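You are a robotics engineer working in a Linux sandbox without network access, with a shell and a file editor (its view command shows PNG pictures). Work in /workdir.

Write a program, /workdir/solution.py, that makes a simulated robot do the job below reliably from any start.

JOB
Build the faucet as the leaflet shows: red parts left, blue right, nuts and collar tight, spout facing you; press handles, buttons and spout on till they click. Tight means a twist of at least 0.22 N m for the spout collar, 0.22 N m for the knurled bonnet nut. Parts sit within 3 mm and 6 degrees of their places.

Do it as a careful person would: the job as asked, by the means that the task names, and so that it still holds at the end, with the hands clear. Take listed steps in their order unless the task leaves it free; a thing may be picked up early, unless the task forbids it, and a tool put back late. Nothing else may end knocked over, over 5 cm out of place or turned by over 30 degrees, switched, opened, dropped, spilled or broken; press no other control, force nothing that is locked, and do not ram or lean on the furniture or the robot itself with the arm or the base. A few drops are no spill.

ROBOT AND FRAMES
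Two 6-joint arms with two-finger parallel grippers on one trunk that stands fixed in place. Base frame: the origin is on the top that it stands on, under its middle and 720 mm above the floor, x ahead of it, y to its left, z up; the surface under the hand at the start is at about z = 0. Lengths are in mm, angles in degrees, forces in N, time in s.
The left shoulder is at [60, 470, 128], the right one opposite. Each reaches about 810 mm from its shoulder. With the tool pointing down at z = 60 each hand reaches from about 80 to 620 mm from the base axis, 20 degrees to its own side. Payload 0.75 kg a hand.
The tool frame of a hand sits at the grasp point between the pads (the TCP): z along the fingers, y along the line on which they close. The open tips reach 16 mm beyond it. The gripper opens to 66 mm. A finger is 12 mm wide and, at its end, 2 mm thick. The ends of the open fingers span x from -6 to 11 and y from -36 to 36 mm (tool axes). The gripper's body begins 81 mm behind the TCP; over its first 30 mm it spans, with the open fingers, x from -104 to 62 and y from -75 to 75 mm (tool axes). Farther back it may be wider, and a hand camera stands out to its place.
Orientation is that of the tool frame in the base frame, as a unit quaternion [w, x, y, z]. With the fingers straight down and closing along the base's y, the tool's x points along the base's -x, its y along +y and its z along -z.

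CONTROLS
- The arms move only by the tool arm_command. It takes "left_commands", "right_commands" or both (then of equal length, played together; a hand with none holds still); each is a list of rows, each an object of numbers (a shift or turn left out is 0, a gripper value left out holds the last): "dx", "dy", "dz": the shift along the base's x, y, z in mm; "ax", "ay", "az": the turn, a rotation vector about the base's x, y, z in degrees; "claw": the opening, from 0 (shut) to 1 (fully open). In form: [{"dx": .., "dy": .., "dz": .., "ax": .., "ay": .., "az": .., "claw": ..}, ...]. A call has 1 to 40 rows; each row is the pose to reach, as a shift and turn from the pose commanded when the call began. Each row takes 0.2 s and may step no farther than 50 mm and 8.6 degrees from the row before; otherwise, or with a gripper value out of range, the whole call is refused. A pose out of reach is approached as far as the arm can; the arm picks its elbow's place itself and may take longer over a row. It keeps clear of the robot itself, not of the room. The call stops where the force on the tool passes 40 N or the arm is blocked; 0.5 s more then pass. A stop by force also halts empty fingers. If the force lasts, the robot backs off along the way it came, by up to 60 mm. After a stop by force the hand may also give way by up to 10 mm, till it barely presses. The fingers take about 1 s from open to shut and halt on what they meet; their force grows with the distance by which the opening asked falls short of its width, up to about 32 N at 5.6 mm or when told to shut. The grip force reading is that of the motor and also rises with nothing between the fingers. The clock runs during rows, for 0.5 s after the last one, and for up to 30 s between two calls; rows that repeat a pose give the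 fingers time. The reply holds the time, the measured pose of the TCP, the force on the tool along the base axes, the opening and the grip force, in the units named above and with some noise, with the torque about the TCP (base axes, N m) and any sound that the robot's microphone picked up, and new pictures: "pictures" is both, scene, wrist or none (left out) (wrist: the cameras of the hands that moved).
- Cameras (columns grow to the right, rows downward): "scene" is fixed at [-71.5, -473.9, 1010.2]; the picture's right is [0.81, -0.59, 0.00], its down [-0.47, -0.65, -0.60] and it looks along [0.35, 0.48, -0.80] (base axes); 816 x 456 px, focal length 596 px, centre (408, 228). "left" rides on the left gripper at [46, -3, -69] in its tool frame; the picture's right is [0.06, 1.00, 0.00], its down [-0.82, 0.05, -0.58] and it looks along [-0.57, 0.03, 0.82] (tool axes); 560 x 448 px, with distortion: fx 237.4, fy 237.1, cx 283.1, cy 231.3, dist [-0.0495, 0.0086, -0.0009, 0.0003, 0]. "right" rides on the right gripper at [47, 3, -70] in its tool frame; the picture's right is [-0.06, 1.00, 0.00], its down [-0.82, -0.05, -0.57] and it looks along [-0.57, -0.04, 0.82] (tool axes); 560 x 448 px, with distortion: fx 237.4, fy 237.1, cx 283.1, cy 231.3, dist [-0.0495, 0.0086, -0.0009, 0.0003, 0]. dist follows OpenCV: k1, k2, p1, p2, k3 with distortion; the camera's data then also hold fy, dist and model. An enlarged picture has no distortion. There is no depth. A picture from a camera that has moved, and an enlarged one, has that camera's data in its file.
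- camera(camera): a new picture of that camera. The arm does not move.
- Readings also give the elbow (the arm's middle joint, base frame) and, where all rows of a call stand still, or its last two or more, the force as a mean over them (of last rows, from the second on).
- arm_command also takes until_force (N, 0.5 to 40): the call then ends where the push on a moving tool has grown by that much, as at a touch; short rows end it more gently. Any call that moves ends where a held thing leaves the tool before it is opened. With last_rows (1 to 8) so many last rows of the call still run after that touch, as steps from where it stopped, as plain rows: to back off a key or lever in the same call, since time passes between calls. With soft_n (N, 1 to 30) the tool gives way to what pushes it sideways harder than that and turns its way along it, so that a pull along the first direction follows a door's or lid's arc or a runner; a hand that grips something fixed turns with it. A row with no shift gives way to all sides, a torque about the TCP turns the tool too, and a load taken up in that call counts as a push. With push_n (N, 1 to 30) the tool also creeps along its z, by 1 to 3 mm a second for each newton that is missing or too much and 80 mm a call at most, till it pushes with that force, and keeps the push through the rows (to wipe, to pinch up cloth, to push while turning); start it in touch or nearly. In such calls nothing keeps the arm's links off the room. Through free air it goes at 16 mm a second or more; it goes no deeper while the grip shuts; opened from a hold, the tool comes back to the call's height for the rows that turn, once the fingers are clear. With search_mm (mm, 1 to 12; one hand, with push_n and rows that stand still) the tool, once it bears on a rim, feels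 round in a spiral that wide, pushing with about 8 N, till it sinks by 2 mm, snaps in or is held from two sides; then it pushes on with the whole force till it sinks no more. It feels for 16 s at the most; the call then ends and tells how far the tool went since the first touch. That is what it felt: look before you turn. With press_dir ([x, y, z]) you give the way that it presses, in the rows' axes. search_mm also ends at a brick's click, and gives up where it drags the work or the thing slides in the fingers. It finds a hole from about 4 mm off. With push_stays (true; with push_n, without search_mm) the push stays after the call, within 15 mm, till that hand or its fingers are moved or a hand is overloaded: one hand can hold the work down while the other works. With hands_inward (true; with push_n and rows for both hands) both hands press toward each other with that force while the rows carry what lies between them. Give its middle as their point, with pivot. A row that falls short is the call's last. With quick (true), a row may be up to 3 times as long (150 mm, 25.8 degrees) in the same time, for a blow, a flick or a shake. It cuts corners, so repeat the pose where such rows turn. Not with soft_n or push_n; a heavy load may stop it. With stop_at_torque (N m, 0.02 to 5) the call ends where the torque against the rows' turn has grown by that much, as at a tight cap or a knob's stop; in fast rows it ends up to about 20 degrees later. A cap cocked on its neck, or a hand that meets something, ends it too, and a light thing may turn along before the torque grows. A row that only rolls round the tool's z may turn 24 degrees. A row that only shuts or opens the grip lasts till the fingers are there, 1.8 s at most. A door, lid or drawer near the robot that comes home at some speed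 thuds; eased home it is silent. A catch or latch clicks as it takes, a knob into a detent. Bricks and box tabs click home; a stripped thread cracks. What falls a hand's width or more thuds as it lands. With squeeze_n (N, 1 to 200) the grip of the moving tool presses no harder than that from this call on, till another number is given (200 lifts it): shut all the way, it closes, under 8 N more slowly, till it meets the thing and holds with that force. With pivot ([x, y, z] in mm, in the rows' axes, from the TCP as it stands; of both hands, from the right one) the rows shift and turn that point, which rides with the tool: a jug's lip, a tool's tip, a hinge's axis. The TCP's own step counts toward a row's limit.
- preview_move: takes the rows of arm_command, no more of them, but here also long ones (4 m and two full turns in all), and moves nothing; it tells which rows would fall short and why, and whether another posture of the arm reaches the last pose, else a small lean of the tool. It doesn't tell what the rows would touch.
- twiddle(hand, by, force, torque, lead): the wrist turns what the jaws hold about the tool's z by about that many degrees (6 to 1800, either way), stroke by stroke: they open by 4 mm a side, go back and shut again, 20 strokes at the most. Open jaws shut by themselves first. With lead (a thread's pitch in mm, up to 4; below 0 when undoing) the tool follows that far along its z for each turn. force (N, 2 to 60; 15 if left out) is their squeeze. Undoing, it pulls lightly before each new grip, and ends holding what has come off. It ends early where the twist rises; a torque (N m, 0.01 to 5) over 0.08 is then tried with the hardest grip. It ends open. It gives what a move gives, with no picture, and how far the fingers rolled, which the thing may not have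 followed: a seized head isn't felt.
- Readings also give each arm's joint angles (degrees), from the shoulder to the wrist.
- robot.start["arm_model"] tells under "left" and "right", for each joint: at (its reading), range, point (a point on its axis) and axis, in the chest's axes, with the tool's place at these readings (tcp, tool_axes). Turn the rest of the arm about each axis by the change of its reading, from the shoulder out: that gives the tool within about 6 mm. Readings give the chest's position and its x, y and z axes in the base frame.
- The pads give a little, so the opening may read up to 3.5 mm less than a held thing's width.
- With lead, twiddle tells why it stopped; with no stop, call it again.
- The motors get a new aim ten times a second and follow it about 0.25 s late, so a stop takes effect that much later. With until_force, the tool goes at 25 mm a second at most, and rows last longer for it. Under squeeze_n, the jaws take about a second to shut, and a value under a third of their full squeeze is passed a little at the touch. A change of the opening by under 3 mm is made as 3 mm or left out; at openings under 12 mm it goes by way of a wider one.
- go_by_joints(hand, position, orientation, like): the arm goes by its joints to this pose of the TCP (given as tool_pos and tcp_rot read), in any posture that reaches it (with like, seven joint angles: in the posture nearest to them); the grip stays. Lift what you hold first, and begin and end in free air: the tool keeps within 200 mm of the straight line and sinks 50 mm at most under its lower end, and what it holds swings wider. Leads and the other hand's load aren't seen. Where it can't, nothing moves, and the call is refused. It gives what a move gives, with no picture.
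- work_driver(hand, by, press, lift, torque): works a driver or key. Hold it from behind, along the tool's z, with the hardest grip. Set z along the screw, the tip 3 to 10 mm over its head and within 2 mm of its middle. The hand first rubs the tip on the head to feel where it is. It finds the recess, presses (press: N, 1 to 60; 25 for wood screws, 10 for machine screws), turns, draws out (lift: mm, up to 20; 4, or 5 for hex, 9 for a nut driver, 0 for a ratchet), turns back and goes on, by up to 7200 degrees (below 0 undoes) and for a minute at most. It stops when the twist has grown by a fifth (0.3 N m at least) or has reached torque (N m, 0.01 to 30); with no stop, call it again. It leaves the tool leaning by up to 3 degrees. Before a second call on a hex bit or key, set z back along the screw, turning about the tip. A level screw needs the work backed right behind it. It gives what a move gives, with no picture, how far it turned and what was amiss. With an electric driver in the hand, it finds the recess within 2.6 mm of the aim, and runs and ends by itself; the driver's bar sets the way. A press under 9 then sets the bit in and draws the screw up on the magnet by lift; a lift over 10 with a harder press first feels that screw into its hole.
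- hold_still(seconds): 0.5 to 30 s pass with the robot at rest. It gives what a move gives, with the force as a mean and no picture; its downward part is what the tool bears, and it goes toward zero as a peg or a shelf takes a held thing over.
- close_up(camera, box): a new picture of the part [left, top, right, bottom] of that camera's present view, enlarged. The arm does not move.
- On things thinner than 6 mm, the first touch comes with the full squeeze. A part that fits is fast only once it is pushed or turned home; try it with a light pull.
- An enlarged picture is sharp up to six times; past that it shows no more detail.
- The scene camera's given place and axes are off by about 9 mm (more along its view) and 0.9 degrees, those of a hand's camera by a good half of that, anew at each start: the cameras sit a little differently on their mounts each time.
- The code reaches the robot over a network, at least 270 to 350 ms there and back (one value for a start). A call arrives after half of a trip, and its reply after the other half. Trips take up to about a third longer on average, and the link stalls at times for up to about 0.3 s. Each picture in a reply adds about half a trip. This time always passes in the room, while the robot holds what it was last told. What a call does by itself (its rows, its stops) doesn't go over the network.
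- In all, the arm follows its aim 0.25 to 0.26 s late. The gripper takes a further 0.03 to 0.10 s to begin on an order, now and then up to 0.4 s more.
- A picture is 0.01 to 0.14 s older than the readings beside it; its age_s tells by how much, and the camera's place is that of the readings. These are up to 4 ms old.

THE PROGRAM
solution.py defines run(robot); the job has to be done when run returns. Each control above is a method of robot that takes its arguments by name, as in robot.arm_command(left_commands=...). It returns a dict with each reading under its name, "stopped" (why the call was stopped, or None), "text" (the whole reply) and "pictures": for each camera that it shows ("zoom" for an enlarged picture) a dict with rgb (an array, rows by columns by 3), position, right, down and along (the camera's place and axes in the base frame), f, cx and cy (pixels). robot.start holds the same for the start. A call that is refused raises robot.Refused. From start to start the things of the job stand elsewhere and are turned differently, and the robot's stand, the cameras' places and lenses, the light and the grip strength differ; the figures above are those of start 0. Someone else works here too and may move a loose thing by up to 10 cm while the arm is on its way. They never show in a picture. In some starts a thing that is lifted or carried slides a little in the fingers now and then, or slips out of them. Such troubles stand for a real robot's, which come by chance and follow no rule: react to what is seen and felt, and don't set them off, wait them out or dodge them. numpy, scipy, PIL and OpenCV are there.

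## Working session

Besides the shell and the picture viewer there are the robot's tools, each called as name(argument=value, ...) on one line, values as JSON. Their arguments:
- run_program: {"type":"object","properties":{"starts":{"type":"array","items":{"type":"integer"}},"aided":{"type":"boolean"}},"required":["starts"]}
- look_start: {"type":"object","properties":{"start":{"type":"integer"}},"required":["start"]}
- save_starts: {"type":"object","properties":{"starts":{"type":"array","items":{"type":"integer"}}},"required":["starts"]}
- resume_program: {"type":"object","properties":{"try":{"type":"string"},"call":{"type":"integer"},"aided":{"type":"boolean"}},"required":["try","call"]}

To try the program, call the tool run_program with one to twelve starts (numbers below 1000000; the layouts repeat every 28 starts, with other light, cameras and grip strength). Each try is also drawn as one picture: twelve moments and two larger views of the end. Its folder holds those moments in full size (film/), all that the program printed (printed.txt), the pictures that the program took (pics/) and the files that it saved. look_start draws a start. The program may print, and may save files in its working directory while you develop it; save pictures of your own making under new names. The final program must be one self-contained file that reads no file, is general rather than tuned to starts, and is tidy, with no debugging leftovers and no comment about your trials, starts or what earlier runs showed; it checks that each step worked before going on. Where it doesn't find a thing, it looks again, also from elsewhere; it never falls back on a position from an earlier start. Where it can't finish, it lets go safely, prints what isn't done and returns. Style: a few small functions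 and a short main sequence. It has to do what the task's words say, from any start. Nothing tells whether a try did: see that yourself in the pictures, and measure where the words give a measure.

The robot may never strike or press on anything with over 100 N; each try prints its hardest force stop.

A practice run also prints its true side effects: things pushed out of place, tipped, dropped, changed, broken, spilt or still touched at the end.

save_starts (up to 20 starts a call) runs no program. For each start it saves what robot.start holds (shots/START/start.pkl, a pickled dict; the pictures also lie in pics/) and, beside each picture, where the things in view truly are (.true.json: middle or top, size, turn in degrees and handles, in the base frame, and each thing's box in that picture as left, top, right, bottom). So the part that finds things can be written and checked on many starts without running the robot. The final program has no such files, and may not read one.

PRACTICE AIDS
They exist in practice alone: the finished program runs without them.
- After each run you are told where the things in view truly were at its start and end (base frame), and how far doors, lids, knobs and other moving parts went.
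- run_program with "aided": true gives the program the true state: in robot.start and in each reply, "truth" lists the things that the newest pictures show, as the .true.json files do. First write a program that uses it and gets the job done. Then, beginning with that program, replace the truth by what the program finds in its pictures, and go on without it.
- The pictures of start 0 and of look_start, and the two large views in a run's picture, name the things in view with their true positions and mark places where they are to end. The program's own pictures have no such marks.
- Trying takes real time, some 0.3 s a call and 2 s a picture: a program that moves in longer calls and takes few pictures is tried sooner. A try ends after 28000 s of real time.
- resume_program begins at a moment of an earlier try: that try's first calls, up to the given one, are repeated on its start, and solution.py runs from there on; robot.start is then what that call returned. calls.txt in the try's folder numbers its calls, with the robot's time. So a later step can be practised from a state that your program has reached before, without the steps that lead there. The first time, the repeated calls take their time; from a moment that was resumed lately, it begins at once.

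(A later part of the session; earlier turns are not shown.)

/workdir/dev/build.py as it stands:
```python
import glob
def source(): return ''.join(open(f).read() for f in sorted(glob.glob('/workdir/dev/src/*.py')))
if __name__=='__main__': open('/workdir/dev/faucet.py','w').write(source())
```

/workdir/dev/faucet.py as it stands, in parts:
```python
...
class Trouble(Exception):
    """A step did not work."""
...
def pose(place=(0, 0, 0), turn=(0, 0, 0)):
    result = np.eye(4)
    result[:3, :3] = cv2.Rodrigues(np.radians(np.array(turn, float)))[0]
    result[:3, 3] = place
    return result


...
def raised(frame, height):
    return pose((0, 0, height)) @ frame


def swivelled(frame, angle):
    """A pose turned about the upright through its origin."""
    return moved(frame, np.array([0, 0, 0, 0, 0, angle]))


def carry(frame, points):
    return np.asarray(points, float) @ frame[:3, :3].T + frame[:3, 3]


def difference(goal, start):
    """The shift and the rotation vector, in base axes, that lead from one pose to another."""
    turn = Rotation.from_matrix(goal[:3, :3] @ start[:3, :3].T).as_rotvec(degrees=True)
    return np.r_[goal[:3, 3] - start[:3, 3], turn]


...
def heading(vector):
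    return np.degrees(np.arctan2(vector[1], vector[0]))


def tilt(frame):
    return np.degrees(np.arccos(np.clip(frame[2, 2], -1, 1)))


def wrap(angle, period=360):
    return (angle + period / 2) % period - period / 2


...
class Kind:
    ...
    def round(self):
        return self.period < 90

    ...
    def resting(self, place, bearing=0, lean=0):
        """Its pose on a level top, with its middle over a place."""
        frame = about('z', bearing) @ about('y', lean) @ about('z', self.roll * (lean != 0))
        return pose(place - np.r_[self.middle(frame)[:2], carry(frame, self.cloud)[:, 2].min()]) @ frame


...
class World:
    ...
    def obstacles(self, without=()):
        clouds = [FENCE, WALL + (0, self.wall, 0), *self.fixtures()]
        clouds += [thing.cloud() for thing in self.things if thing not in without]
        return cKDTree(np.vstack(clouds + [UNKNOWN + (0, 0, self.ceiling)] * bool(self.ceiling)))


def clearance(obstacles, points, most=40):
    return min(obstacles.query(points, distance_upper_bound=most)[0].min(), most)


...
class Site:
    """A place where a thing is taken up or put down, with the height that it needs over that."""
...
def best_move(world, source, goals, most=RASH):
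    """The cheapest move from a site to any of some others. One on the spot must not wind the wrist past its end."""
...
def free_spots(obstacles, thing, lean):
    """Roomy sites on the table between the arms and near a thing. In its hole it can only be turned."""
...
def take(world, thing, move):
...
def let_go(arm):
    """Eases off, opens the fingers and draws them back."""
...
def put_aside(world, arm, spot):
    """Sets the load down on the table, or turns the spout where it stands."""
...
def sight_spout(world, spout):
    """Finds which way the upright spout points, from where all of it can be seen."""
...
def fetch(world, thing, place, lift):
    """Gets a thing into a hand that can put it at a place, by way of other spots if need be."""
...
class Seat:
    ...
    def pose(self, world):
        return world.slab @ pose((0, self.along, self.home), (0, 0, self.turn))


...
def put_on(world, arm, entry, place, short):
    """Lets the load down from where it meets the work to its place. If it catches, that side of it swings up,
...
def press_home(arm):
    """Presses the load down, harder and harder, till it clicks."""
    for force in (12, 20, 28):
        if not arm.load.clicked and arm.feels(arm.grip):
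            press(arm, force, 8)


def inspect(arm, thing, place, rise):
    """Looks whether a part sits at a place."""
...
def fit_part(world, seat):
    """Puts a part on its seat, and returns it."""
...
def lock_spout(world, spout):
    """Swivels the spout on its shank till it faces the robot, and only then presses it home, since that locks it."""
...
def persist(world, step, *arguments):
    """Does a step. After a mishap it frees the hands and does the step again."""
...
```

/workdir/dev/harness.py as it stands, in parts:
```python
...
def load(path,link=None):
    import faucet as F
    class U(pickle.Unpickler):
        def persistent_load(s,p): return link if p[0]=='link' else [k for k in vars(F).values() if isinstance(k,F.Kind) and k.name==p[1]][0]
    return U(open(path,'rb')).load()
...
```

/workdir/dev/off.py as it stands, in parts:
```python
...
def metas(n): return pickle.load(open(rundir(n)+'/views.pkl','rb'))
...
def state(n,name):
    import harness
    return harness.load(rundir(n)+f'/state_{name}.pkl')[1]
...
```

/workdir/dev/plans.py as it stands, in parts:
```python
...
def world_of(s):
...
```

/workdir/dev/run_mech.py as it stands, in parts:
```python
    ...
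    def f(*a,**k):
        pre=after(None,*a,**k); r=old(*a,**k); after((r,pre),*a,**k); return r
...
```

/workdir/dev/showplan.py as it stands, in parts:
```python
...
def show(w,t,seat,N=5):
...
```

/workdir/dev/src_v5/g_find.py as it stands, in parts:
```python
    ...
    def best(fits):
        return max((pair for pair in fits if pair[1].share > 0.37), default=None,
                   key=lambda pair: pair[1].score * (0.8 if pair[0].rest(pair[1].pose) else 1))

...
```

```bash
cd /workdir; dev/lg 044_start151 'spout' '.' 60
```

```text
[1152] measure v 181 spout [4. 4. 1.5 0.7 0.7 7. ] share 0.65 173 moved [ 0.35 0.95 -0.86 -0.43 -0.65 -0.18]
[1152] PLAN spout [ 385.87 -446.41 9.48] right True cost 1.4 lean 0 [ 241.85 -189.59 61. ] tilts 2>0 0.1s
[1154] measure v 182 spout [6. 6. 0.5 0.3 0.3 0.3] share 0.57 113 moved [-0.76 1.13 1.65 0.46 0.28 0.25]
[1157] settle 3 [-0.38 0.41 -0.32 0.13 0.1 0.11]
[1158] measure v 183 spout [2. 2. 0.5 0.3 0.3 0.1] share 0.50 84 moved [ 0.27 0.09 0.13 -0.09 0.01 -0.02]
[1159] slide [ 0. 2.62 -74.93] miss [-0.08 -0.49 -0.46 -0.01 -0.2 -0.09] F [ 0.7 -0.9 4.4]
[1160] slide [ 0.03 0.66 -4.54] miss [ 0.28 -0.15 -0.17 -0.02 -0.2 -0.02] F [ 0.1 -0.2 3.6]
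[1161] TOOK spout open 17.2 gf 33.1 F [-1.4 -0.3 2.1] [ 1. -5. 107. 2. 80. 83.]
[1162] slide [-1.24 4.81 0.21] miss [-0.14 -0.7 0.81 0.3 -0.03 -0.24] F [11.1 0.3 -1.1]
[1163] slide [ 0.14 0.7 21.19] miss [-0.01 0.26 -0.19 -0.11 0.15 0.04] F [ 1.5 -0.5 -8.1]
[1164] slide [ 0.01 -0.26 -10.81] miss [-0.37 0.6 0.47 -0.28 -0.27 -0.02] F [-0.1 -0.3 2.6]
[1165] slide [ 0.37 -0.6 22.53] miss [-0.14 0.38 -0.14 -0.29 -0.07 -0.05] F [ 1.7 -0.3 -6.5]
[1166] slide [ 0. 0. 23.17] miss [-0.08 0.18 1.16 0.1 -0.09 0.37] F [ 2.2 0.7 -7.1]
[1167] measure v 184 spout [1.5 0.7 2. 0.2 2. 0.1] share 0.73 82 moved [ 0.21 -0.63 -2.51 -1.17 -0.28 0.17]
[1167] load spout change [-0.65 0.09 2.51 -0.06 -1.2 -0.17] vs nominal [-0.52 0.29 0.9 -0.16 -1.19 -0.19] open 17.2 gf 32.6 F [ 2.2 0.7 -7.1]
[1168] slide [ 0. 0. 86.] miss [-0.38 -0.19 -0.27 0.07 0.07 -0.08] F [-8.2 -0.8 -9.3]
[1172] DROPPED spout turn 0 [ 385.75 -445.63 152.66] truth ([454.0, -543.0, 12.0], 114.0, 92, [-6.0, 30.0])
[1172] PRINT Trying again: dropped on purpose.
[1174] slide [-0.01 0. 8. ] miss [ 1.98 0.72 -0.01 0.3 -0.18 0.09] F [-7.8 0.8 -7.1]
[1175] slide [-2.04 -0.71 77.45] miss [ 0.67 -1.97 -5.95 -0.08 -0.01 -0.36] F [-6.7 -0.3 -8.7]
[1176] slide [-0.69 1.97 25.95] miss [ 0.69 -1.87 -25.32 -0.15 -0.21 -0.42] F [ -8.9 -0.8 -10. ]
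[1179] SCAN right [ 336.68 -472.98 292.12] [ -1.34 -15.34 94.21 0.9 102.44 70.86] sees 58 wall -905 missing []
[1181] measure v 189 spout [4. 4. 1.5 0.7 0.7 7. ] share 0.17 45 moved [ 0.38 7.28 -1.18 -0.68 1.25 -11.87]
[1182] measure v 190 spout [4. 4. 1.5 0.7 0.7 7. ] share 0.13 35 moved [ 1.4 -4.55 -1.84 1.34 0.43 -3.19]
[1182] measure v 190 spout [4. 4. 1.5 0.7 0.7 7. ] share 0.18 47 moved [ 0.47 -8.6 1.7 -2.78 0.91 -26.07]
[1182] measure v 190 spout [4. 4. 1.5 0.7 0.7 7. ] share 0.13 35 moved [ 2.99 -6.58 0.56 -1.17 0.61 -19.77]
[1182] measure v 190 spout [4. 4. 1.5 0.7 0.7 7. ] share 0.28 57 moved [-0.65 -7.55 2.57 2.81 -0.5 22.46]
[1182] measure v 190 spout [4. 4. 1.5 0.7 0.7 7. ] share 0.28 57 moved [ 0.1 -7.56 2.17 2.83 0.24 2.53]
[1182] measure v 190 spout [4. 4. 1.5 0.7 0.7 7. ] share 0.27 55 moved [ 5.8 -5.82 -3.76 0.5 -1.23 -6.44]
[1182] measure v 190 spout [4. 4. 1.5 0.7 0.7 7. ] share 0.20 48 moved [ 4.19 -8.47 -0.23 -0.04 0.24 7.09]
[1182] measure v 190 spout [4. 4. 1.5 0.7 0.7 7. ] share 0.19 45 moved [ 5.21 -8.15 -0.68 0.25 -0.36 -11.43]
[1182] measure v 190 spout [4. 4. 1.5 0.7 0.7 7. ] share 0.20 52 moved [ 6.34 4.1 2.33 -0.67 0.24 -6.86]
[1182] measure v 190 spout [4. 4. 1.5 0.7 0.7 7. ] share 0.19 49 moved [ 6.88 3.05 4.25 -0.93 -0.38 -27.03]
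[1182] measure v 190 spout [4. 4. 1.5 0.7 0.7 7. ] share 0.15 34 moved [ 6.58 -6.19 0.64 0.81 -0.49 2.68]
[1182] measure v 190 spout [4. 4. 1.5 0.7 0.7 7. ] share 0.21 32 moved [ 4.88 -6.38 0.03 -0.87 1.89 15.01]
[1182] measure v 190 spout [4. 4. 1.5 0.7 0.7 7. ] share 0.20 23 moved [ 7.2 -4.67 0.45 -1.14 0.2 19.12]
[1182] measure v 190 spout [4. 4. 1.5 0.7 0.7 7. ] share 0.25 26 moved [ 0.67 6.64 3.1 -2.01 0.8 13.18]
[1182] measure v 190 spout [4. 4. 1.5 0.7 0.7 7. ] share 0.22 22 moved [ 4.4 -7.17 -1.27 -1.19 1.08 -1.66]
[1182] measure v 190 spout [4. 4. 1.5 0.7 0.7 7. ] share 0.07 16 moved [ 6.29 -4.25 -2.07 -0.61 -0.25 8.1 ]
[1182] measure v 190 spout [4. 4. 1.5 0.7 0.7 7. ] share 0.18 47 moved [12.51 5.17 -1.11 0.99 -0.99 27.89]
[1182] measure v 190 spout [4. 4. 1.5 0.7 0.7 7. ] share 0.18 47 moved [ 1.08 -5.18 -2.77 1.29 -0.16 17.37]
[1185] measure v 194 spout [12. 12. 6. 12. 12. 12.] share 0.77 213 moved [ 1.05 2.18 2.31 1.71 0.97 -0.75]
[1185] SCAN right [ 339.89 -469.58 290.13] [ -0.07 -27.24 106.73 0.09 82.81 1.63] sees 56 wall -905 missing []
[1185] PRINT Trying again: the spout cannot be gripped where it seems to be.
[1187] SCAN right [ 338.98 -469.45 289.43] [ -0.4 -27.43 107. 0.6 82.73 1.4 ] sees 62 wall -905 missing ['block']
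[1190] SCAN right [ 239.81 -471.43 289.11] [ -0.56 -32.63 108.21 0.2 106.63 1.34] sees 62 wall -905 missing []
[1192] measure v 200 spout [4. 4. 1.5 0.7 0.7 7. ] share 0.15 41 moved [-0.82 -3.29 -0.94 1.54 0.48 -1.98]
[1193] measure v 201 spout [4. 4. 1.5 0.7 0.7 7. ] share 0.20 53 moved [ 3.97 0.37 -1.85 -1.19 1.74 -10.96]
[1193] measure v 201 spout [4. 4. 1.5 0.7 0.7 7. ] share 0.16 43 moved [ -3.31 -5.54 -0.54 0.47 1.99 -22.68]
[1193] measure v 201 spout [4. 4. 1.5 0.7 0.7 7. ] share 0.13 33 moved [ 2.78 0.19 0.13 0. -0.02 -0.26]
[1193] measure v 201 spout [4. 4. 1.5 0.7 0.7 7. ] share 0.30 59 moved [-2.26 -6.62 1.76 2.29 0.74 22.93]
[1193] measure v 201 spout [4. 4. 1.5 0.7 0.7 7. ] share 0.31 59 moved [ 0.54 -5.5 -0.53 2.41 0.38 2.92]
[1193] measure v 201 spout [4. 4. 1.5 0.7 0.7 7. ] share 0.23 46 moved [ 2.08 -5.72 -1.86 -0.27 -1.49 -6.16]
[1193] measure v 201 spout [4. 4. 1.5 0.7 0.7 7. ] share 0.18 41 moved [ 1.04 -9.37 1.41 -1.1 -0.4 5.6 ]
[1193] measure v 201 spout [4. 4. 1.5 0.7 0.7 7. ] share 0.18 44 moved [ -5.49 -10.07 -0.7 -0.42 0.31 -9.95]
[1193] measure v 201 spout [4. 4. 1.5 0.7 0.7 7. ] share 0.19 48 moved [ 3.13 3.69 4.56 -0.88 -0.95 -6.01]
[1193] measure v 201 spout [4. 4. 1.5 0.7 0.7 7. ] share 0.19 50 moved [ 2.81 4.04 4.51 -0.4 -1.08 -25.87]
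[1193] measure v 201 spout [4. 4. 1.5 0.7 0.7 7. ] share 0.19 50 moved [ 15.58 -4.34 4.23 -0.92 0.47 -32.89]
[1193] measure v 201 spout [4. 4. 1.5 0.7 0.7 7. ] share 0.15 23 moved [ 4.85 -4.96 2.75 0.34 0.61 22.92]
[1193] measure v 201 spout [4. 4. 1.5 0.7 0.7 7. ] share 0.16 18 moved [ 3.05 -4.04 0.26 -1.35 2.06 26.57]
```

```bash
cd /workdir; cp -r dev/src dev/src_v9; python3 - <<'E'
import sys; sys.path.insert(0,'dev'); from ed import sub
sub('c',"[(26, 30, (12, 24, 34, 45)), (8, 24.6, ASKEW[5:])]","[(26, 30, (12, 24, 34)), (8, 24.6, ASKEW[6:])]")
sub('h',"if slant < min(best[0], 15)","if slant < min(best[0], 19)")
sub('h',"""(-40, -52, -64, -78, -90, -110, 70, 90, 110), spins, (0, 16, 32, -22), (0, 1))):
        cost = (lean / 20) ** 2 if upright else abs(along) / 6 + 3 * narrow""","""(-40, -52, -64, -78, -90, -110, 80, 90, 110), spins, (0, -22, 16), (0, 1))):
        cost = (lean / 20) ** 2 if upright else abs(along + 4) / 2.5 + 3 * narrow""")
sub('j','''    move = fetch(world, thing, seat.pose(world), rise + LIFT)
    arm, place = move.arm, raised(move.goal, SHORT[seat.joint])
    put_on(world, arm, raised(move.goal, rise), place, 8 if seat.joint == 'loose' else 3)
    if seat.joint == 'snap':
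        press_home(arm)
    thing.pose = place
    let_go(arm)
    if not thing.clicked and thing.kind is not SPOUT:
        inspect(arm, thing, place, rise)
    if seat.joint == 'snap' and not thing.clicked:
        raise Trouble(f'the {thing.kind.name} did not click')
    thing.pose, thing.fitted = move.goal if thing.clicked else place, True
    return thing
''','''    if not thing.clicked:
        move = fetch(world, thing, seat.pose(world), rise + LIFT)
        arm, place = move.arm, raised(move.goal, SHORT[seat.joint])
        put_on(world, arm, raised(move.goal, rise), place, 8 if seat.joint == 'loose' else 3)
        if seat.joint == 'snap':
            press_home(arm)
        thing.pose = move.goal if thing.clicked else place
        let_go(arm)
        if seat.joint == 'lock':
            lock_spout(world, thing)
        elif not thing.clicked:
            inspect(arm, thing, place, rise)
    if seat.joint in ('snap', 'lock') and not thing.clicked:
        raise Trouble(f'the {thing.kind.name} did not click')
    thing.fitted = True
    return thing
''')
old='''def lock_spout(world, spout):
    """Swivels the spout on its shank till it faces the robot, and only then presses it home, since that locks it."""
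    for _ in range(4):
        if spout.clicked:
            return
        sight_spout(world, spout)
        turn = wrap(heading(-world.slab[:, 0]) - heading(spout.pose[:, 0]))
        source, goal = (Site(world.obstacles([spout]), SPOUT, swivelled(spout.pose, angle), 0) for angle in (0, turn))
        move = best_move(world, source, [goal])
        if move.arm is None:
            break
        take(world, spout, move)
        if abs(turn) > 2.5:
            put_aside(world, move.arm, move.goal)
        else:
            press_home(move.arm)
            let_go(move.arm)
    if not spout.clicked:
        raise Trouble('the spout is not pressed home facing the robot')


'''
sub('j',old,'')
new='''def lock_spout(world, spout):
    """Swivels the spout on its shank till it faces the robot, and only then presses it home, since that locks it."""
    for _ in range(5):
        if spout.clicked:
            break
        sight_spout(world, spout)
        turn = np.clip(wrap(heading(-world.slab[:, 0]) - heading(spout.pose[:, 0])), -90, 90)
        source, goal = (Site(world.obstacles([spout]), SPOUT, swivelled(spout.pose, angle), 0) for angle in (0, turn))
        move = best_move(world, source, [goal])
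        if move.arm is None:
            raise Trouble('the spout cannot be gripped on its shank')
        take(world, spout, move)
        if abs(turn) > 2.5:
            put_aside(world, move.arm, move.goal)
        else:
            press_home(move.arm)
            let_go(move.arm)


'''
sub('j','def fit_part(',new+'def fit_part(')
sub('j','''    if seat.joint == 'lock':
        persist(world, lock_spout, thing)
''','')
sub('j',"elif arm.load and not arm.load.fitted:","elif arm.load and not arm.load.clicked:")
E
grep -n "load = \|\.load, \|load," dev/src/*.py | head -20; cat dev/plans.py
```

```text
dev/src/d_arm.py:98:        self.load = self.hold = self.grip = self.origin = self.free_level = None
dev/src/e_world.py:68:    load = carry(arm.hold, arm.load.kind.cloud) if arm.load else np.zeros((0, 3))
dev/src/i_handle.py:47:        raise Lost(arm.load, 'is not between the fingers')
dev/src/i_handle.py:73:    arm.load, arm.hold, arm.origin = thing, inv(arm.tool()) @ thing.pose, thing.pose
dev/src/i_handle.py:149:    start, depth, arm.load = arm.tool(), arm.grip.depth, None
dev/src/i_handle.py:157:    thing, kind = arm.load, arm.load.kind
from off import *
import harness, copy
L=pickle.load(open('out/layouts.pkl','rb')); K={k.name:k for k in vars(F).values() if isinstance(k,Kind)}
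def world_of(s):
    w=state(13,'surveyed')
    for a in w.arms: a.error=a.error*0; a.tried=[]
    c,T=L[s]; w.slab=pose((*c,50)); w.things=[Thing(K[n],p) for n,p in T]; w.ceiling=0; w.wall=min(-600,c[1]-700); w.pictures=[]
    for t in w.things:
        if s==12 and t.kind is RED_CARTRIDGE: t.pose=t.kind.resting((220,-464,0),15,90)
        if s==12 and t.kind is RED_BUTTON: t.pose=t.kind.resting((389,-503,0),0,180)
        if s==20 and t.kind is RED_BUTTON: t.pose=t.kind.resting((288,-69,0),94,90)
    return w
if __name__=='__main__':
  for s in map(int,sys.argv[2:]):
    w=world_of(s); out=[]; t0=time.time()
    for seat in SEATS:
        c=[t for t in w.things if t.kind is seat.kind and not t.fitted]
        if sys.argv[1]!='all' and seat.kind.name.split()[-1][:3] not in sys.argv[1]:
            for t in c[:1]: t.pose=seat.pose(w); t.fitted=True
            continue
        if not c: w.things.append(Thing(seat.kind,seat.pose(w))); w.things[-1].fitted=True; continue
        t=max(c,key=lambda t:t.pose[1,3]*seat.along); o=seat.kind.name.split()[-1][:3]+':'
        for n in range(6):
            lift=seat.entry-seat.home+28
            try: m,direct=plan(w,t,seat.pose(w),lift)
            except Trouble: o+='FAIL'; break
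            a,b=m.source@m.grip.tool,m.goal@m.grip.tool
            j3=min(m.arm.joints_for(x)[2] for x in(raised(a,45),raised(b,lift if direct else 0))); berth=min(norm(m.arm.body(x,m.grip.opening)-np.r_[m.arm.shoulder[:2],20],axis=1).min() for x in(a,b))
            o+=f"{m.arm.side[0].upper()}{m.cost:.0f}"+(f"/{180-tilt(m.grip.tool):.0f}" if tilt(m.grip.tool)<179 else '')+('w' if m.grip.width!=t.kind.grip[1] else '')+(f'[j{j3:.0f}]' if j3<55 else '')+(f'[b{berth:.0f}]' if berth<130 else '')+('' if direct else f'>({m.goal[0,3]:.0f},{m.goal[1,3]:.0f},{heading(m.goal[:,0]):.0f},t{tilt(m.goal):.0f})' if t.kind.period>300 or tilt(t.pose)>20 else '>'); t.pose=m.goal
            if direct: break
        t.pose=seat.pose(w); t.fitted=True; out.append(o)
    print(s,f'x{w.slab[0,3]:.0f} y{w.slab[1,3]:.0f}',' '.join(out),'%.0fs'%(time.time()-t0),flush=True)
```

```bash
cd /workdir; python3 - <<'E'
import sys; sys.path.insert(0,'dev'); from ed import sub
sub('j','''    off, thing.pose = difference(fit.pose, place), fit.pose
    if norm(off[:2]) > 4 or off[2] > 5 or norm(off[3:5]) > 6:
''','''    off = difference(fit.pose, place)
    if norm(off[:2]) > 4 or off[2] > 5 or norm(off[3:5]) > 6:
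        thing.pose = fit.pose
''')
sub('e',"        if not thing.fitted:\n            self.lost_at","        if not thing.fitted and not thing.clicked:\n            self.lost_at")
sub('h','''    final = kind is SPOUT or not lean
    goals = [Site(obstacles, kind, place, lift)] if final else free_spots(obstacles, thing, max(lean - 90, 0))
''','''    final, swivels = kind is SPOUT or not lean, range(0, 360, 30) if lean else [0]
    goals = [Site(obstacles, kind, swivelled(place, angle), lift) for angle in swivels] if final \\
        else free_spots(obstacles, thing, max(lean - 90, 0))
''')
sub('h','''better, or where it is set down a quarter turn nearer to upright."""''','''better, or where it is set down a quarter turn nearer to upright. A lying spout may go on facing any way."""''')
E
cat > /tmp/t.py <<'E'
from showplan import *
rng=np.random.default_rng(1)
w=state('44:151','9'); t=[t for t in w.things if t.kind is SPOUT][0]
M=metas('44:151'); f=[x for x in M[194]['fits']][0]; t.pose=f[2]; print(t.pose[:3,3],tilt(t.pose)); show(w,t,SEATS[-1])
for s in (0,3,5,8,9,13,17,22):
    w=plans.world_of(s)
    for seat in SEATS[:-1]:
        c=[t for t in w.things if t.kind is seat.kind and not t.fitted]
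        if c: c[0].pose=seat.pose(w); c[0].fitted=True
    t=[t for t in w.things if t.kind is SPOUT][0]; p0=t.pose[:3,3].copy()
    for k in range(3):
        for _ in range(200):
            c=(p0 if k<2 else w.slab[:3,3])*(1,1,0)+np.r_[rng.normal(0,110,2),0]
            P=SPOUT.resting(c,rng.random()*360,rng.choice([90,-90]))
            if clearance(w.obstacles([t]),carry(P,SPOUT.cloud))>5: break
        t.pose=P; print(s,'slab',w.slab[:2,3].round(),'at',c.round()); show(w,t,SEATS[-1]); print('      heading %.0f'%heading(t.pose[:,0]))
E
dev/py /tmp/t.py
```

```text
Traceback (most recent call last):
  File "/tmp/t.py", line 3, in <module>
    w=state('44:151','9'); t=[t for t in w.things if t.kind is SPOUT][0]
  File "/workdir/dev/off.py", line 16, in state
    return harness.load(rundir(n)+f'/state_{name}.pkl')[1]
           ~~~~~~~~~~~~^^^^^^^^^^^^^^^^^^^^^^^^^^^^^^^^
  File "/workdir/dev/harness.py", line 48, in load
    return U(open(path,'rb')).load()
             ~~~~^^^^^^^^^^^
FileNotFoundError: [Errno 2] No such file or directory: '/workdir/runs/044_start151/state_9.pkl'
```

```bash
cd /workdir; ls runs/044_start151/; sed -i "s/state('44:151','9')/state('44:151','surveyed')/" /tmp/t.py; dev/py /tmp/t.py
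```

```text
calls.txt
dbg.txt
film
film.png
log.pkl
pics
printed.txt
solution.py
state_surveyed.pkl
v
views.pkl
[ 437.81 -419.75   16.24] 91.9459940226244
   spout right cost 5.1 (1.6 hid 0.0, 1.9) lean 64 open 42 h 112 slant 0.00 [ 242. -190.   61.] tilt 0 1s
0 slab [285.  60.] at [ 446. -232.    0.]
   spout right cost 5.0 (1.3 hid 0.0, 2.0) lean 64 open 42 h 112 slant -0.00 [285.  60.  61.] tilt 0 0s
      heading -60
0 slab [285.  60.] at [ 406. -362.    0.]
   spout right cost 4.9 (1.3 hid 0.0, 2.0) lean 64 open 42 h 112 slant -0.00 [285.  60.  61.] tilt 0 1s
      heading -60
0 slab [285.  60.] at [122.  48.   0.]
   spout left cost 11.0 (0.9 hid 0.0, 0.3) lean 110 open 42 h 112 slant -0.00 [291. 480.  14.] tilt 90 15s
   spout left cost 2.2 (0.5 hid 0.0, 0.1) lean 52 open 42 h 112 slant -0.00 [285.  60.  61.] tilt 0 0s
      heading 30
3 slab [ 285. -240.] at [ 453. -717.    0.]
   spout right cost 10.1 (6.6 hid 0.0, 1.9) lean 64 open 42 h 112 slant 0.26 [ 285. -240.   61.] tilt 0 14s
      heading 30
3 slab [ 285. -240.] at [ 474. -634.    0.]
   spout right cost 8.2 (4.8 hid 0.0, 1.9) lean 64 open 42 h 112 slant -0.00 [ 285. -240.   61.] tilt 0 0s
      heading -120
3 slab [ 285. -240.] at [353.  40.   0.]
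   spout left cost 13.4 (1.1 hid 0.0, 0.3) lean 90 open 42 h 112 slant -0.00 [103. 177.  14.] tilt 90 24s
   spout right cost 4.5 (1.7 hid 0.0, 1.1) lean 52 open 42 h 112 slant -0.00 [ 285. -240.   61.] tilt 0 0s
      heading 150
5 slab [235. 110.] at [ 402. -226.    0.]
   spout right cost 15.3 (8.7 hid 0.0, 2.0) lean 64 open 30 h 112 slant 0.26 [235. 110.  61.] tilt 0 14s
      heading -60
5 slab [235. 110.] at [ 581. -279.    0.]
   spout right cost 12.5 (1.2 hid 0.0, 0.6) lean 110 open 42 h 112 slant -0.00 [ 251. -360.   14.] tilt 90 12s
   spout right cost 3.0 (0.5 hid 0.0, 0.8) lean 52 open 42 h 112 slant -0.00 [235. 110.  61.] tilt 0 0s
      heading -30
5 slab [235. 110.] at [106. 180.   0.]
   spout left cost 6.9 (3.4 hid 0.0, 1.9) lean 64 open 42 h 112 slant -0.00 [235. 110.  61.] tilt 0 0s
      heading -60
8 slab [285. -40.] at [ 563. -416.    0.]
   spout right cost 3.6 (1.8 hid 0.0, 0.2) lean 52 open 42 h 112 slant -0.00 [285. -40.  61.] tilt 0 0s
      heading 150
8 slab [285. -40.] at [ 300. -448.    0.]
   spout right cost 11.5 (0.2 hid 0.0, 0.6) lean 90 open 42 h 112 slant 0.00 [ 460. -331.   14.] tilt 90 11s
   spout right cost 3.0 (1.2 hid 0.0, 0.2) lean 52 open 42 h 112 slant -0.00 [285. -40.  61.] tilt 0 0s
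      heading 150
8 slab [285. -40.] at [189. -32.   0.]
   spout left cost 21.8 (1.5 hid 0.0, 1.2) lean 110 open 30 h 90 slant -0.00 [243. 343.  14.] tilt 90 13s
   spout left cost 2.8 (0.7 hid 0.0, 0.5) lean 52 open 42 h 112 slant -0.00 [285. -40.  61.] tilt 0 0s
      heading -150
9 slab [285.  60.] at [ 494. -224.    0.]
   spout right cost 5.6 (1.9 hid 0.0, 2.0) lean 64 open 42 h 112 slant -0.00 [285.  60.  61.] tilt 0 0s
      heading 120
9 slab [285.  60.] at [ 325. -372.    0.]
   spout right cost 4.0 (1.8 hid 0.0, 0.5) lean 52 open 42 h 112 slant -0.00 [285.  60.  61.] tilt 0 0s
      heading 150
9 slab [285.  60.] at [102. 213.   0.]
   spout left cost 4.7 (1.1 hid 0.0, 2.0) lean 64 open 42 h 112 slant -0.00 [285.  60.  61.] tilt 0 0s
      heading -30
13 slab [ 285. -240.] at [ 434. -632.    0.]
   spout right cost 4.3 (0.8 hid 0.0, 1.9) lean 64 open 42 h 112 slant -0.00 [ 285. -240.   61.] tilt 0 0s
      heading 60
13 slab [ 285. -240.] at [ 404. -696.    0.]
   spout right cost 4.5 (1.8 hid 0.0, 1.1) lean 52 open 42 h 112 slant -0.00 [ 285. -240.   61.] tilt 0 0s
      heading 150
13 slab [ 285. -240.] at [  99. -219.    0.]
   spout right cost 3.9 (0.5 hid 0.0, 1.9) lean 64 open 42 h 112 slant -0.00 [ 285. -240.   61.] tilt 0 0s
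      heading -120
17 slab [ 285. -190.] at [ 486. -596.    0.]
   spout right cost 5.9 (2.4 hid 0.0, 1.9) lean 64 open 42 h 112 slant -0.00 [ 285. -190.   61.] tilt 0 0s
      heading 60
17 slab [ 285. -190.] at [ 294. -696.    0.]
   spout right cost 9.9 (0.8 hid 0.0, 1.9) lean 64 open 42 h 90 slant -0.00 [ 285. -190.   61.] tilt 0 9s
      heading -120
17 slab [ 285. -190.] at [382.  44.   0.]
   spout left cost 10.4 (5.5 hid 0.0, 2.5) lean 64 open 42 h 112 slant -0.26 [ 285. -190.   61.] tilt 0 10s
      heading -120
22 slab [ 285. -140.] at [ 522. -525.    0.]
   spout right cost 15.5 (6.3 hid 0.0, 2.0) lean 64 open 42 h 90 slant -0.00 [ 285. -140.   61.] tilt 0 12s
      heading -120
22 slab [ 285. -140.] at [ 503. -583.    0.]
   spout right cost 5.5 (2.0 hid 0.0, 1.9) lean 64 open 42 h 112 slant -0.00 [ 285. -140.   61.] tilt 0 0s
      heading -120
22 slab [ 285. -140.] at [120. -34.   0.]
   spout left cost 7.0 (3.6 hid 0.0, 1.7) lean 64 open 42 h 112 slant -0.00 [ 285. -140.   61.] tilt 0 1s
      heading 30
```

```bash
cd /workdir; python3 dev/build.py; cp dev/faucet.py solution.py; python3 -c "import solution"; python3 -m pyflakes solution.py 2>&1 | head
```

```text
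python3.13: No module named pyflakes
```

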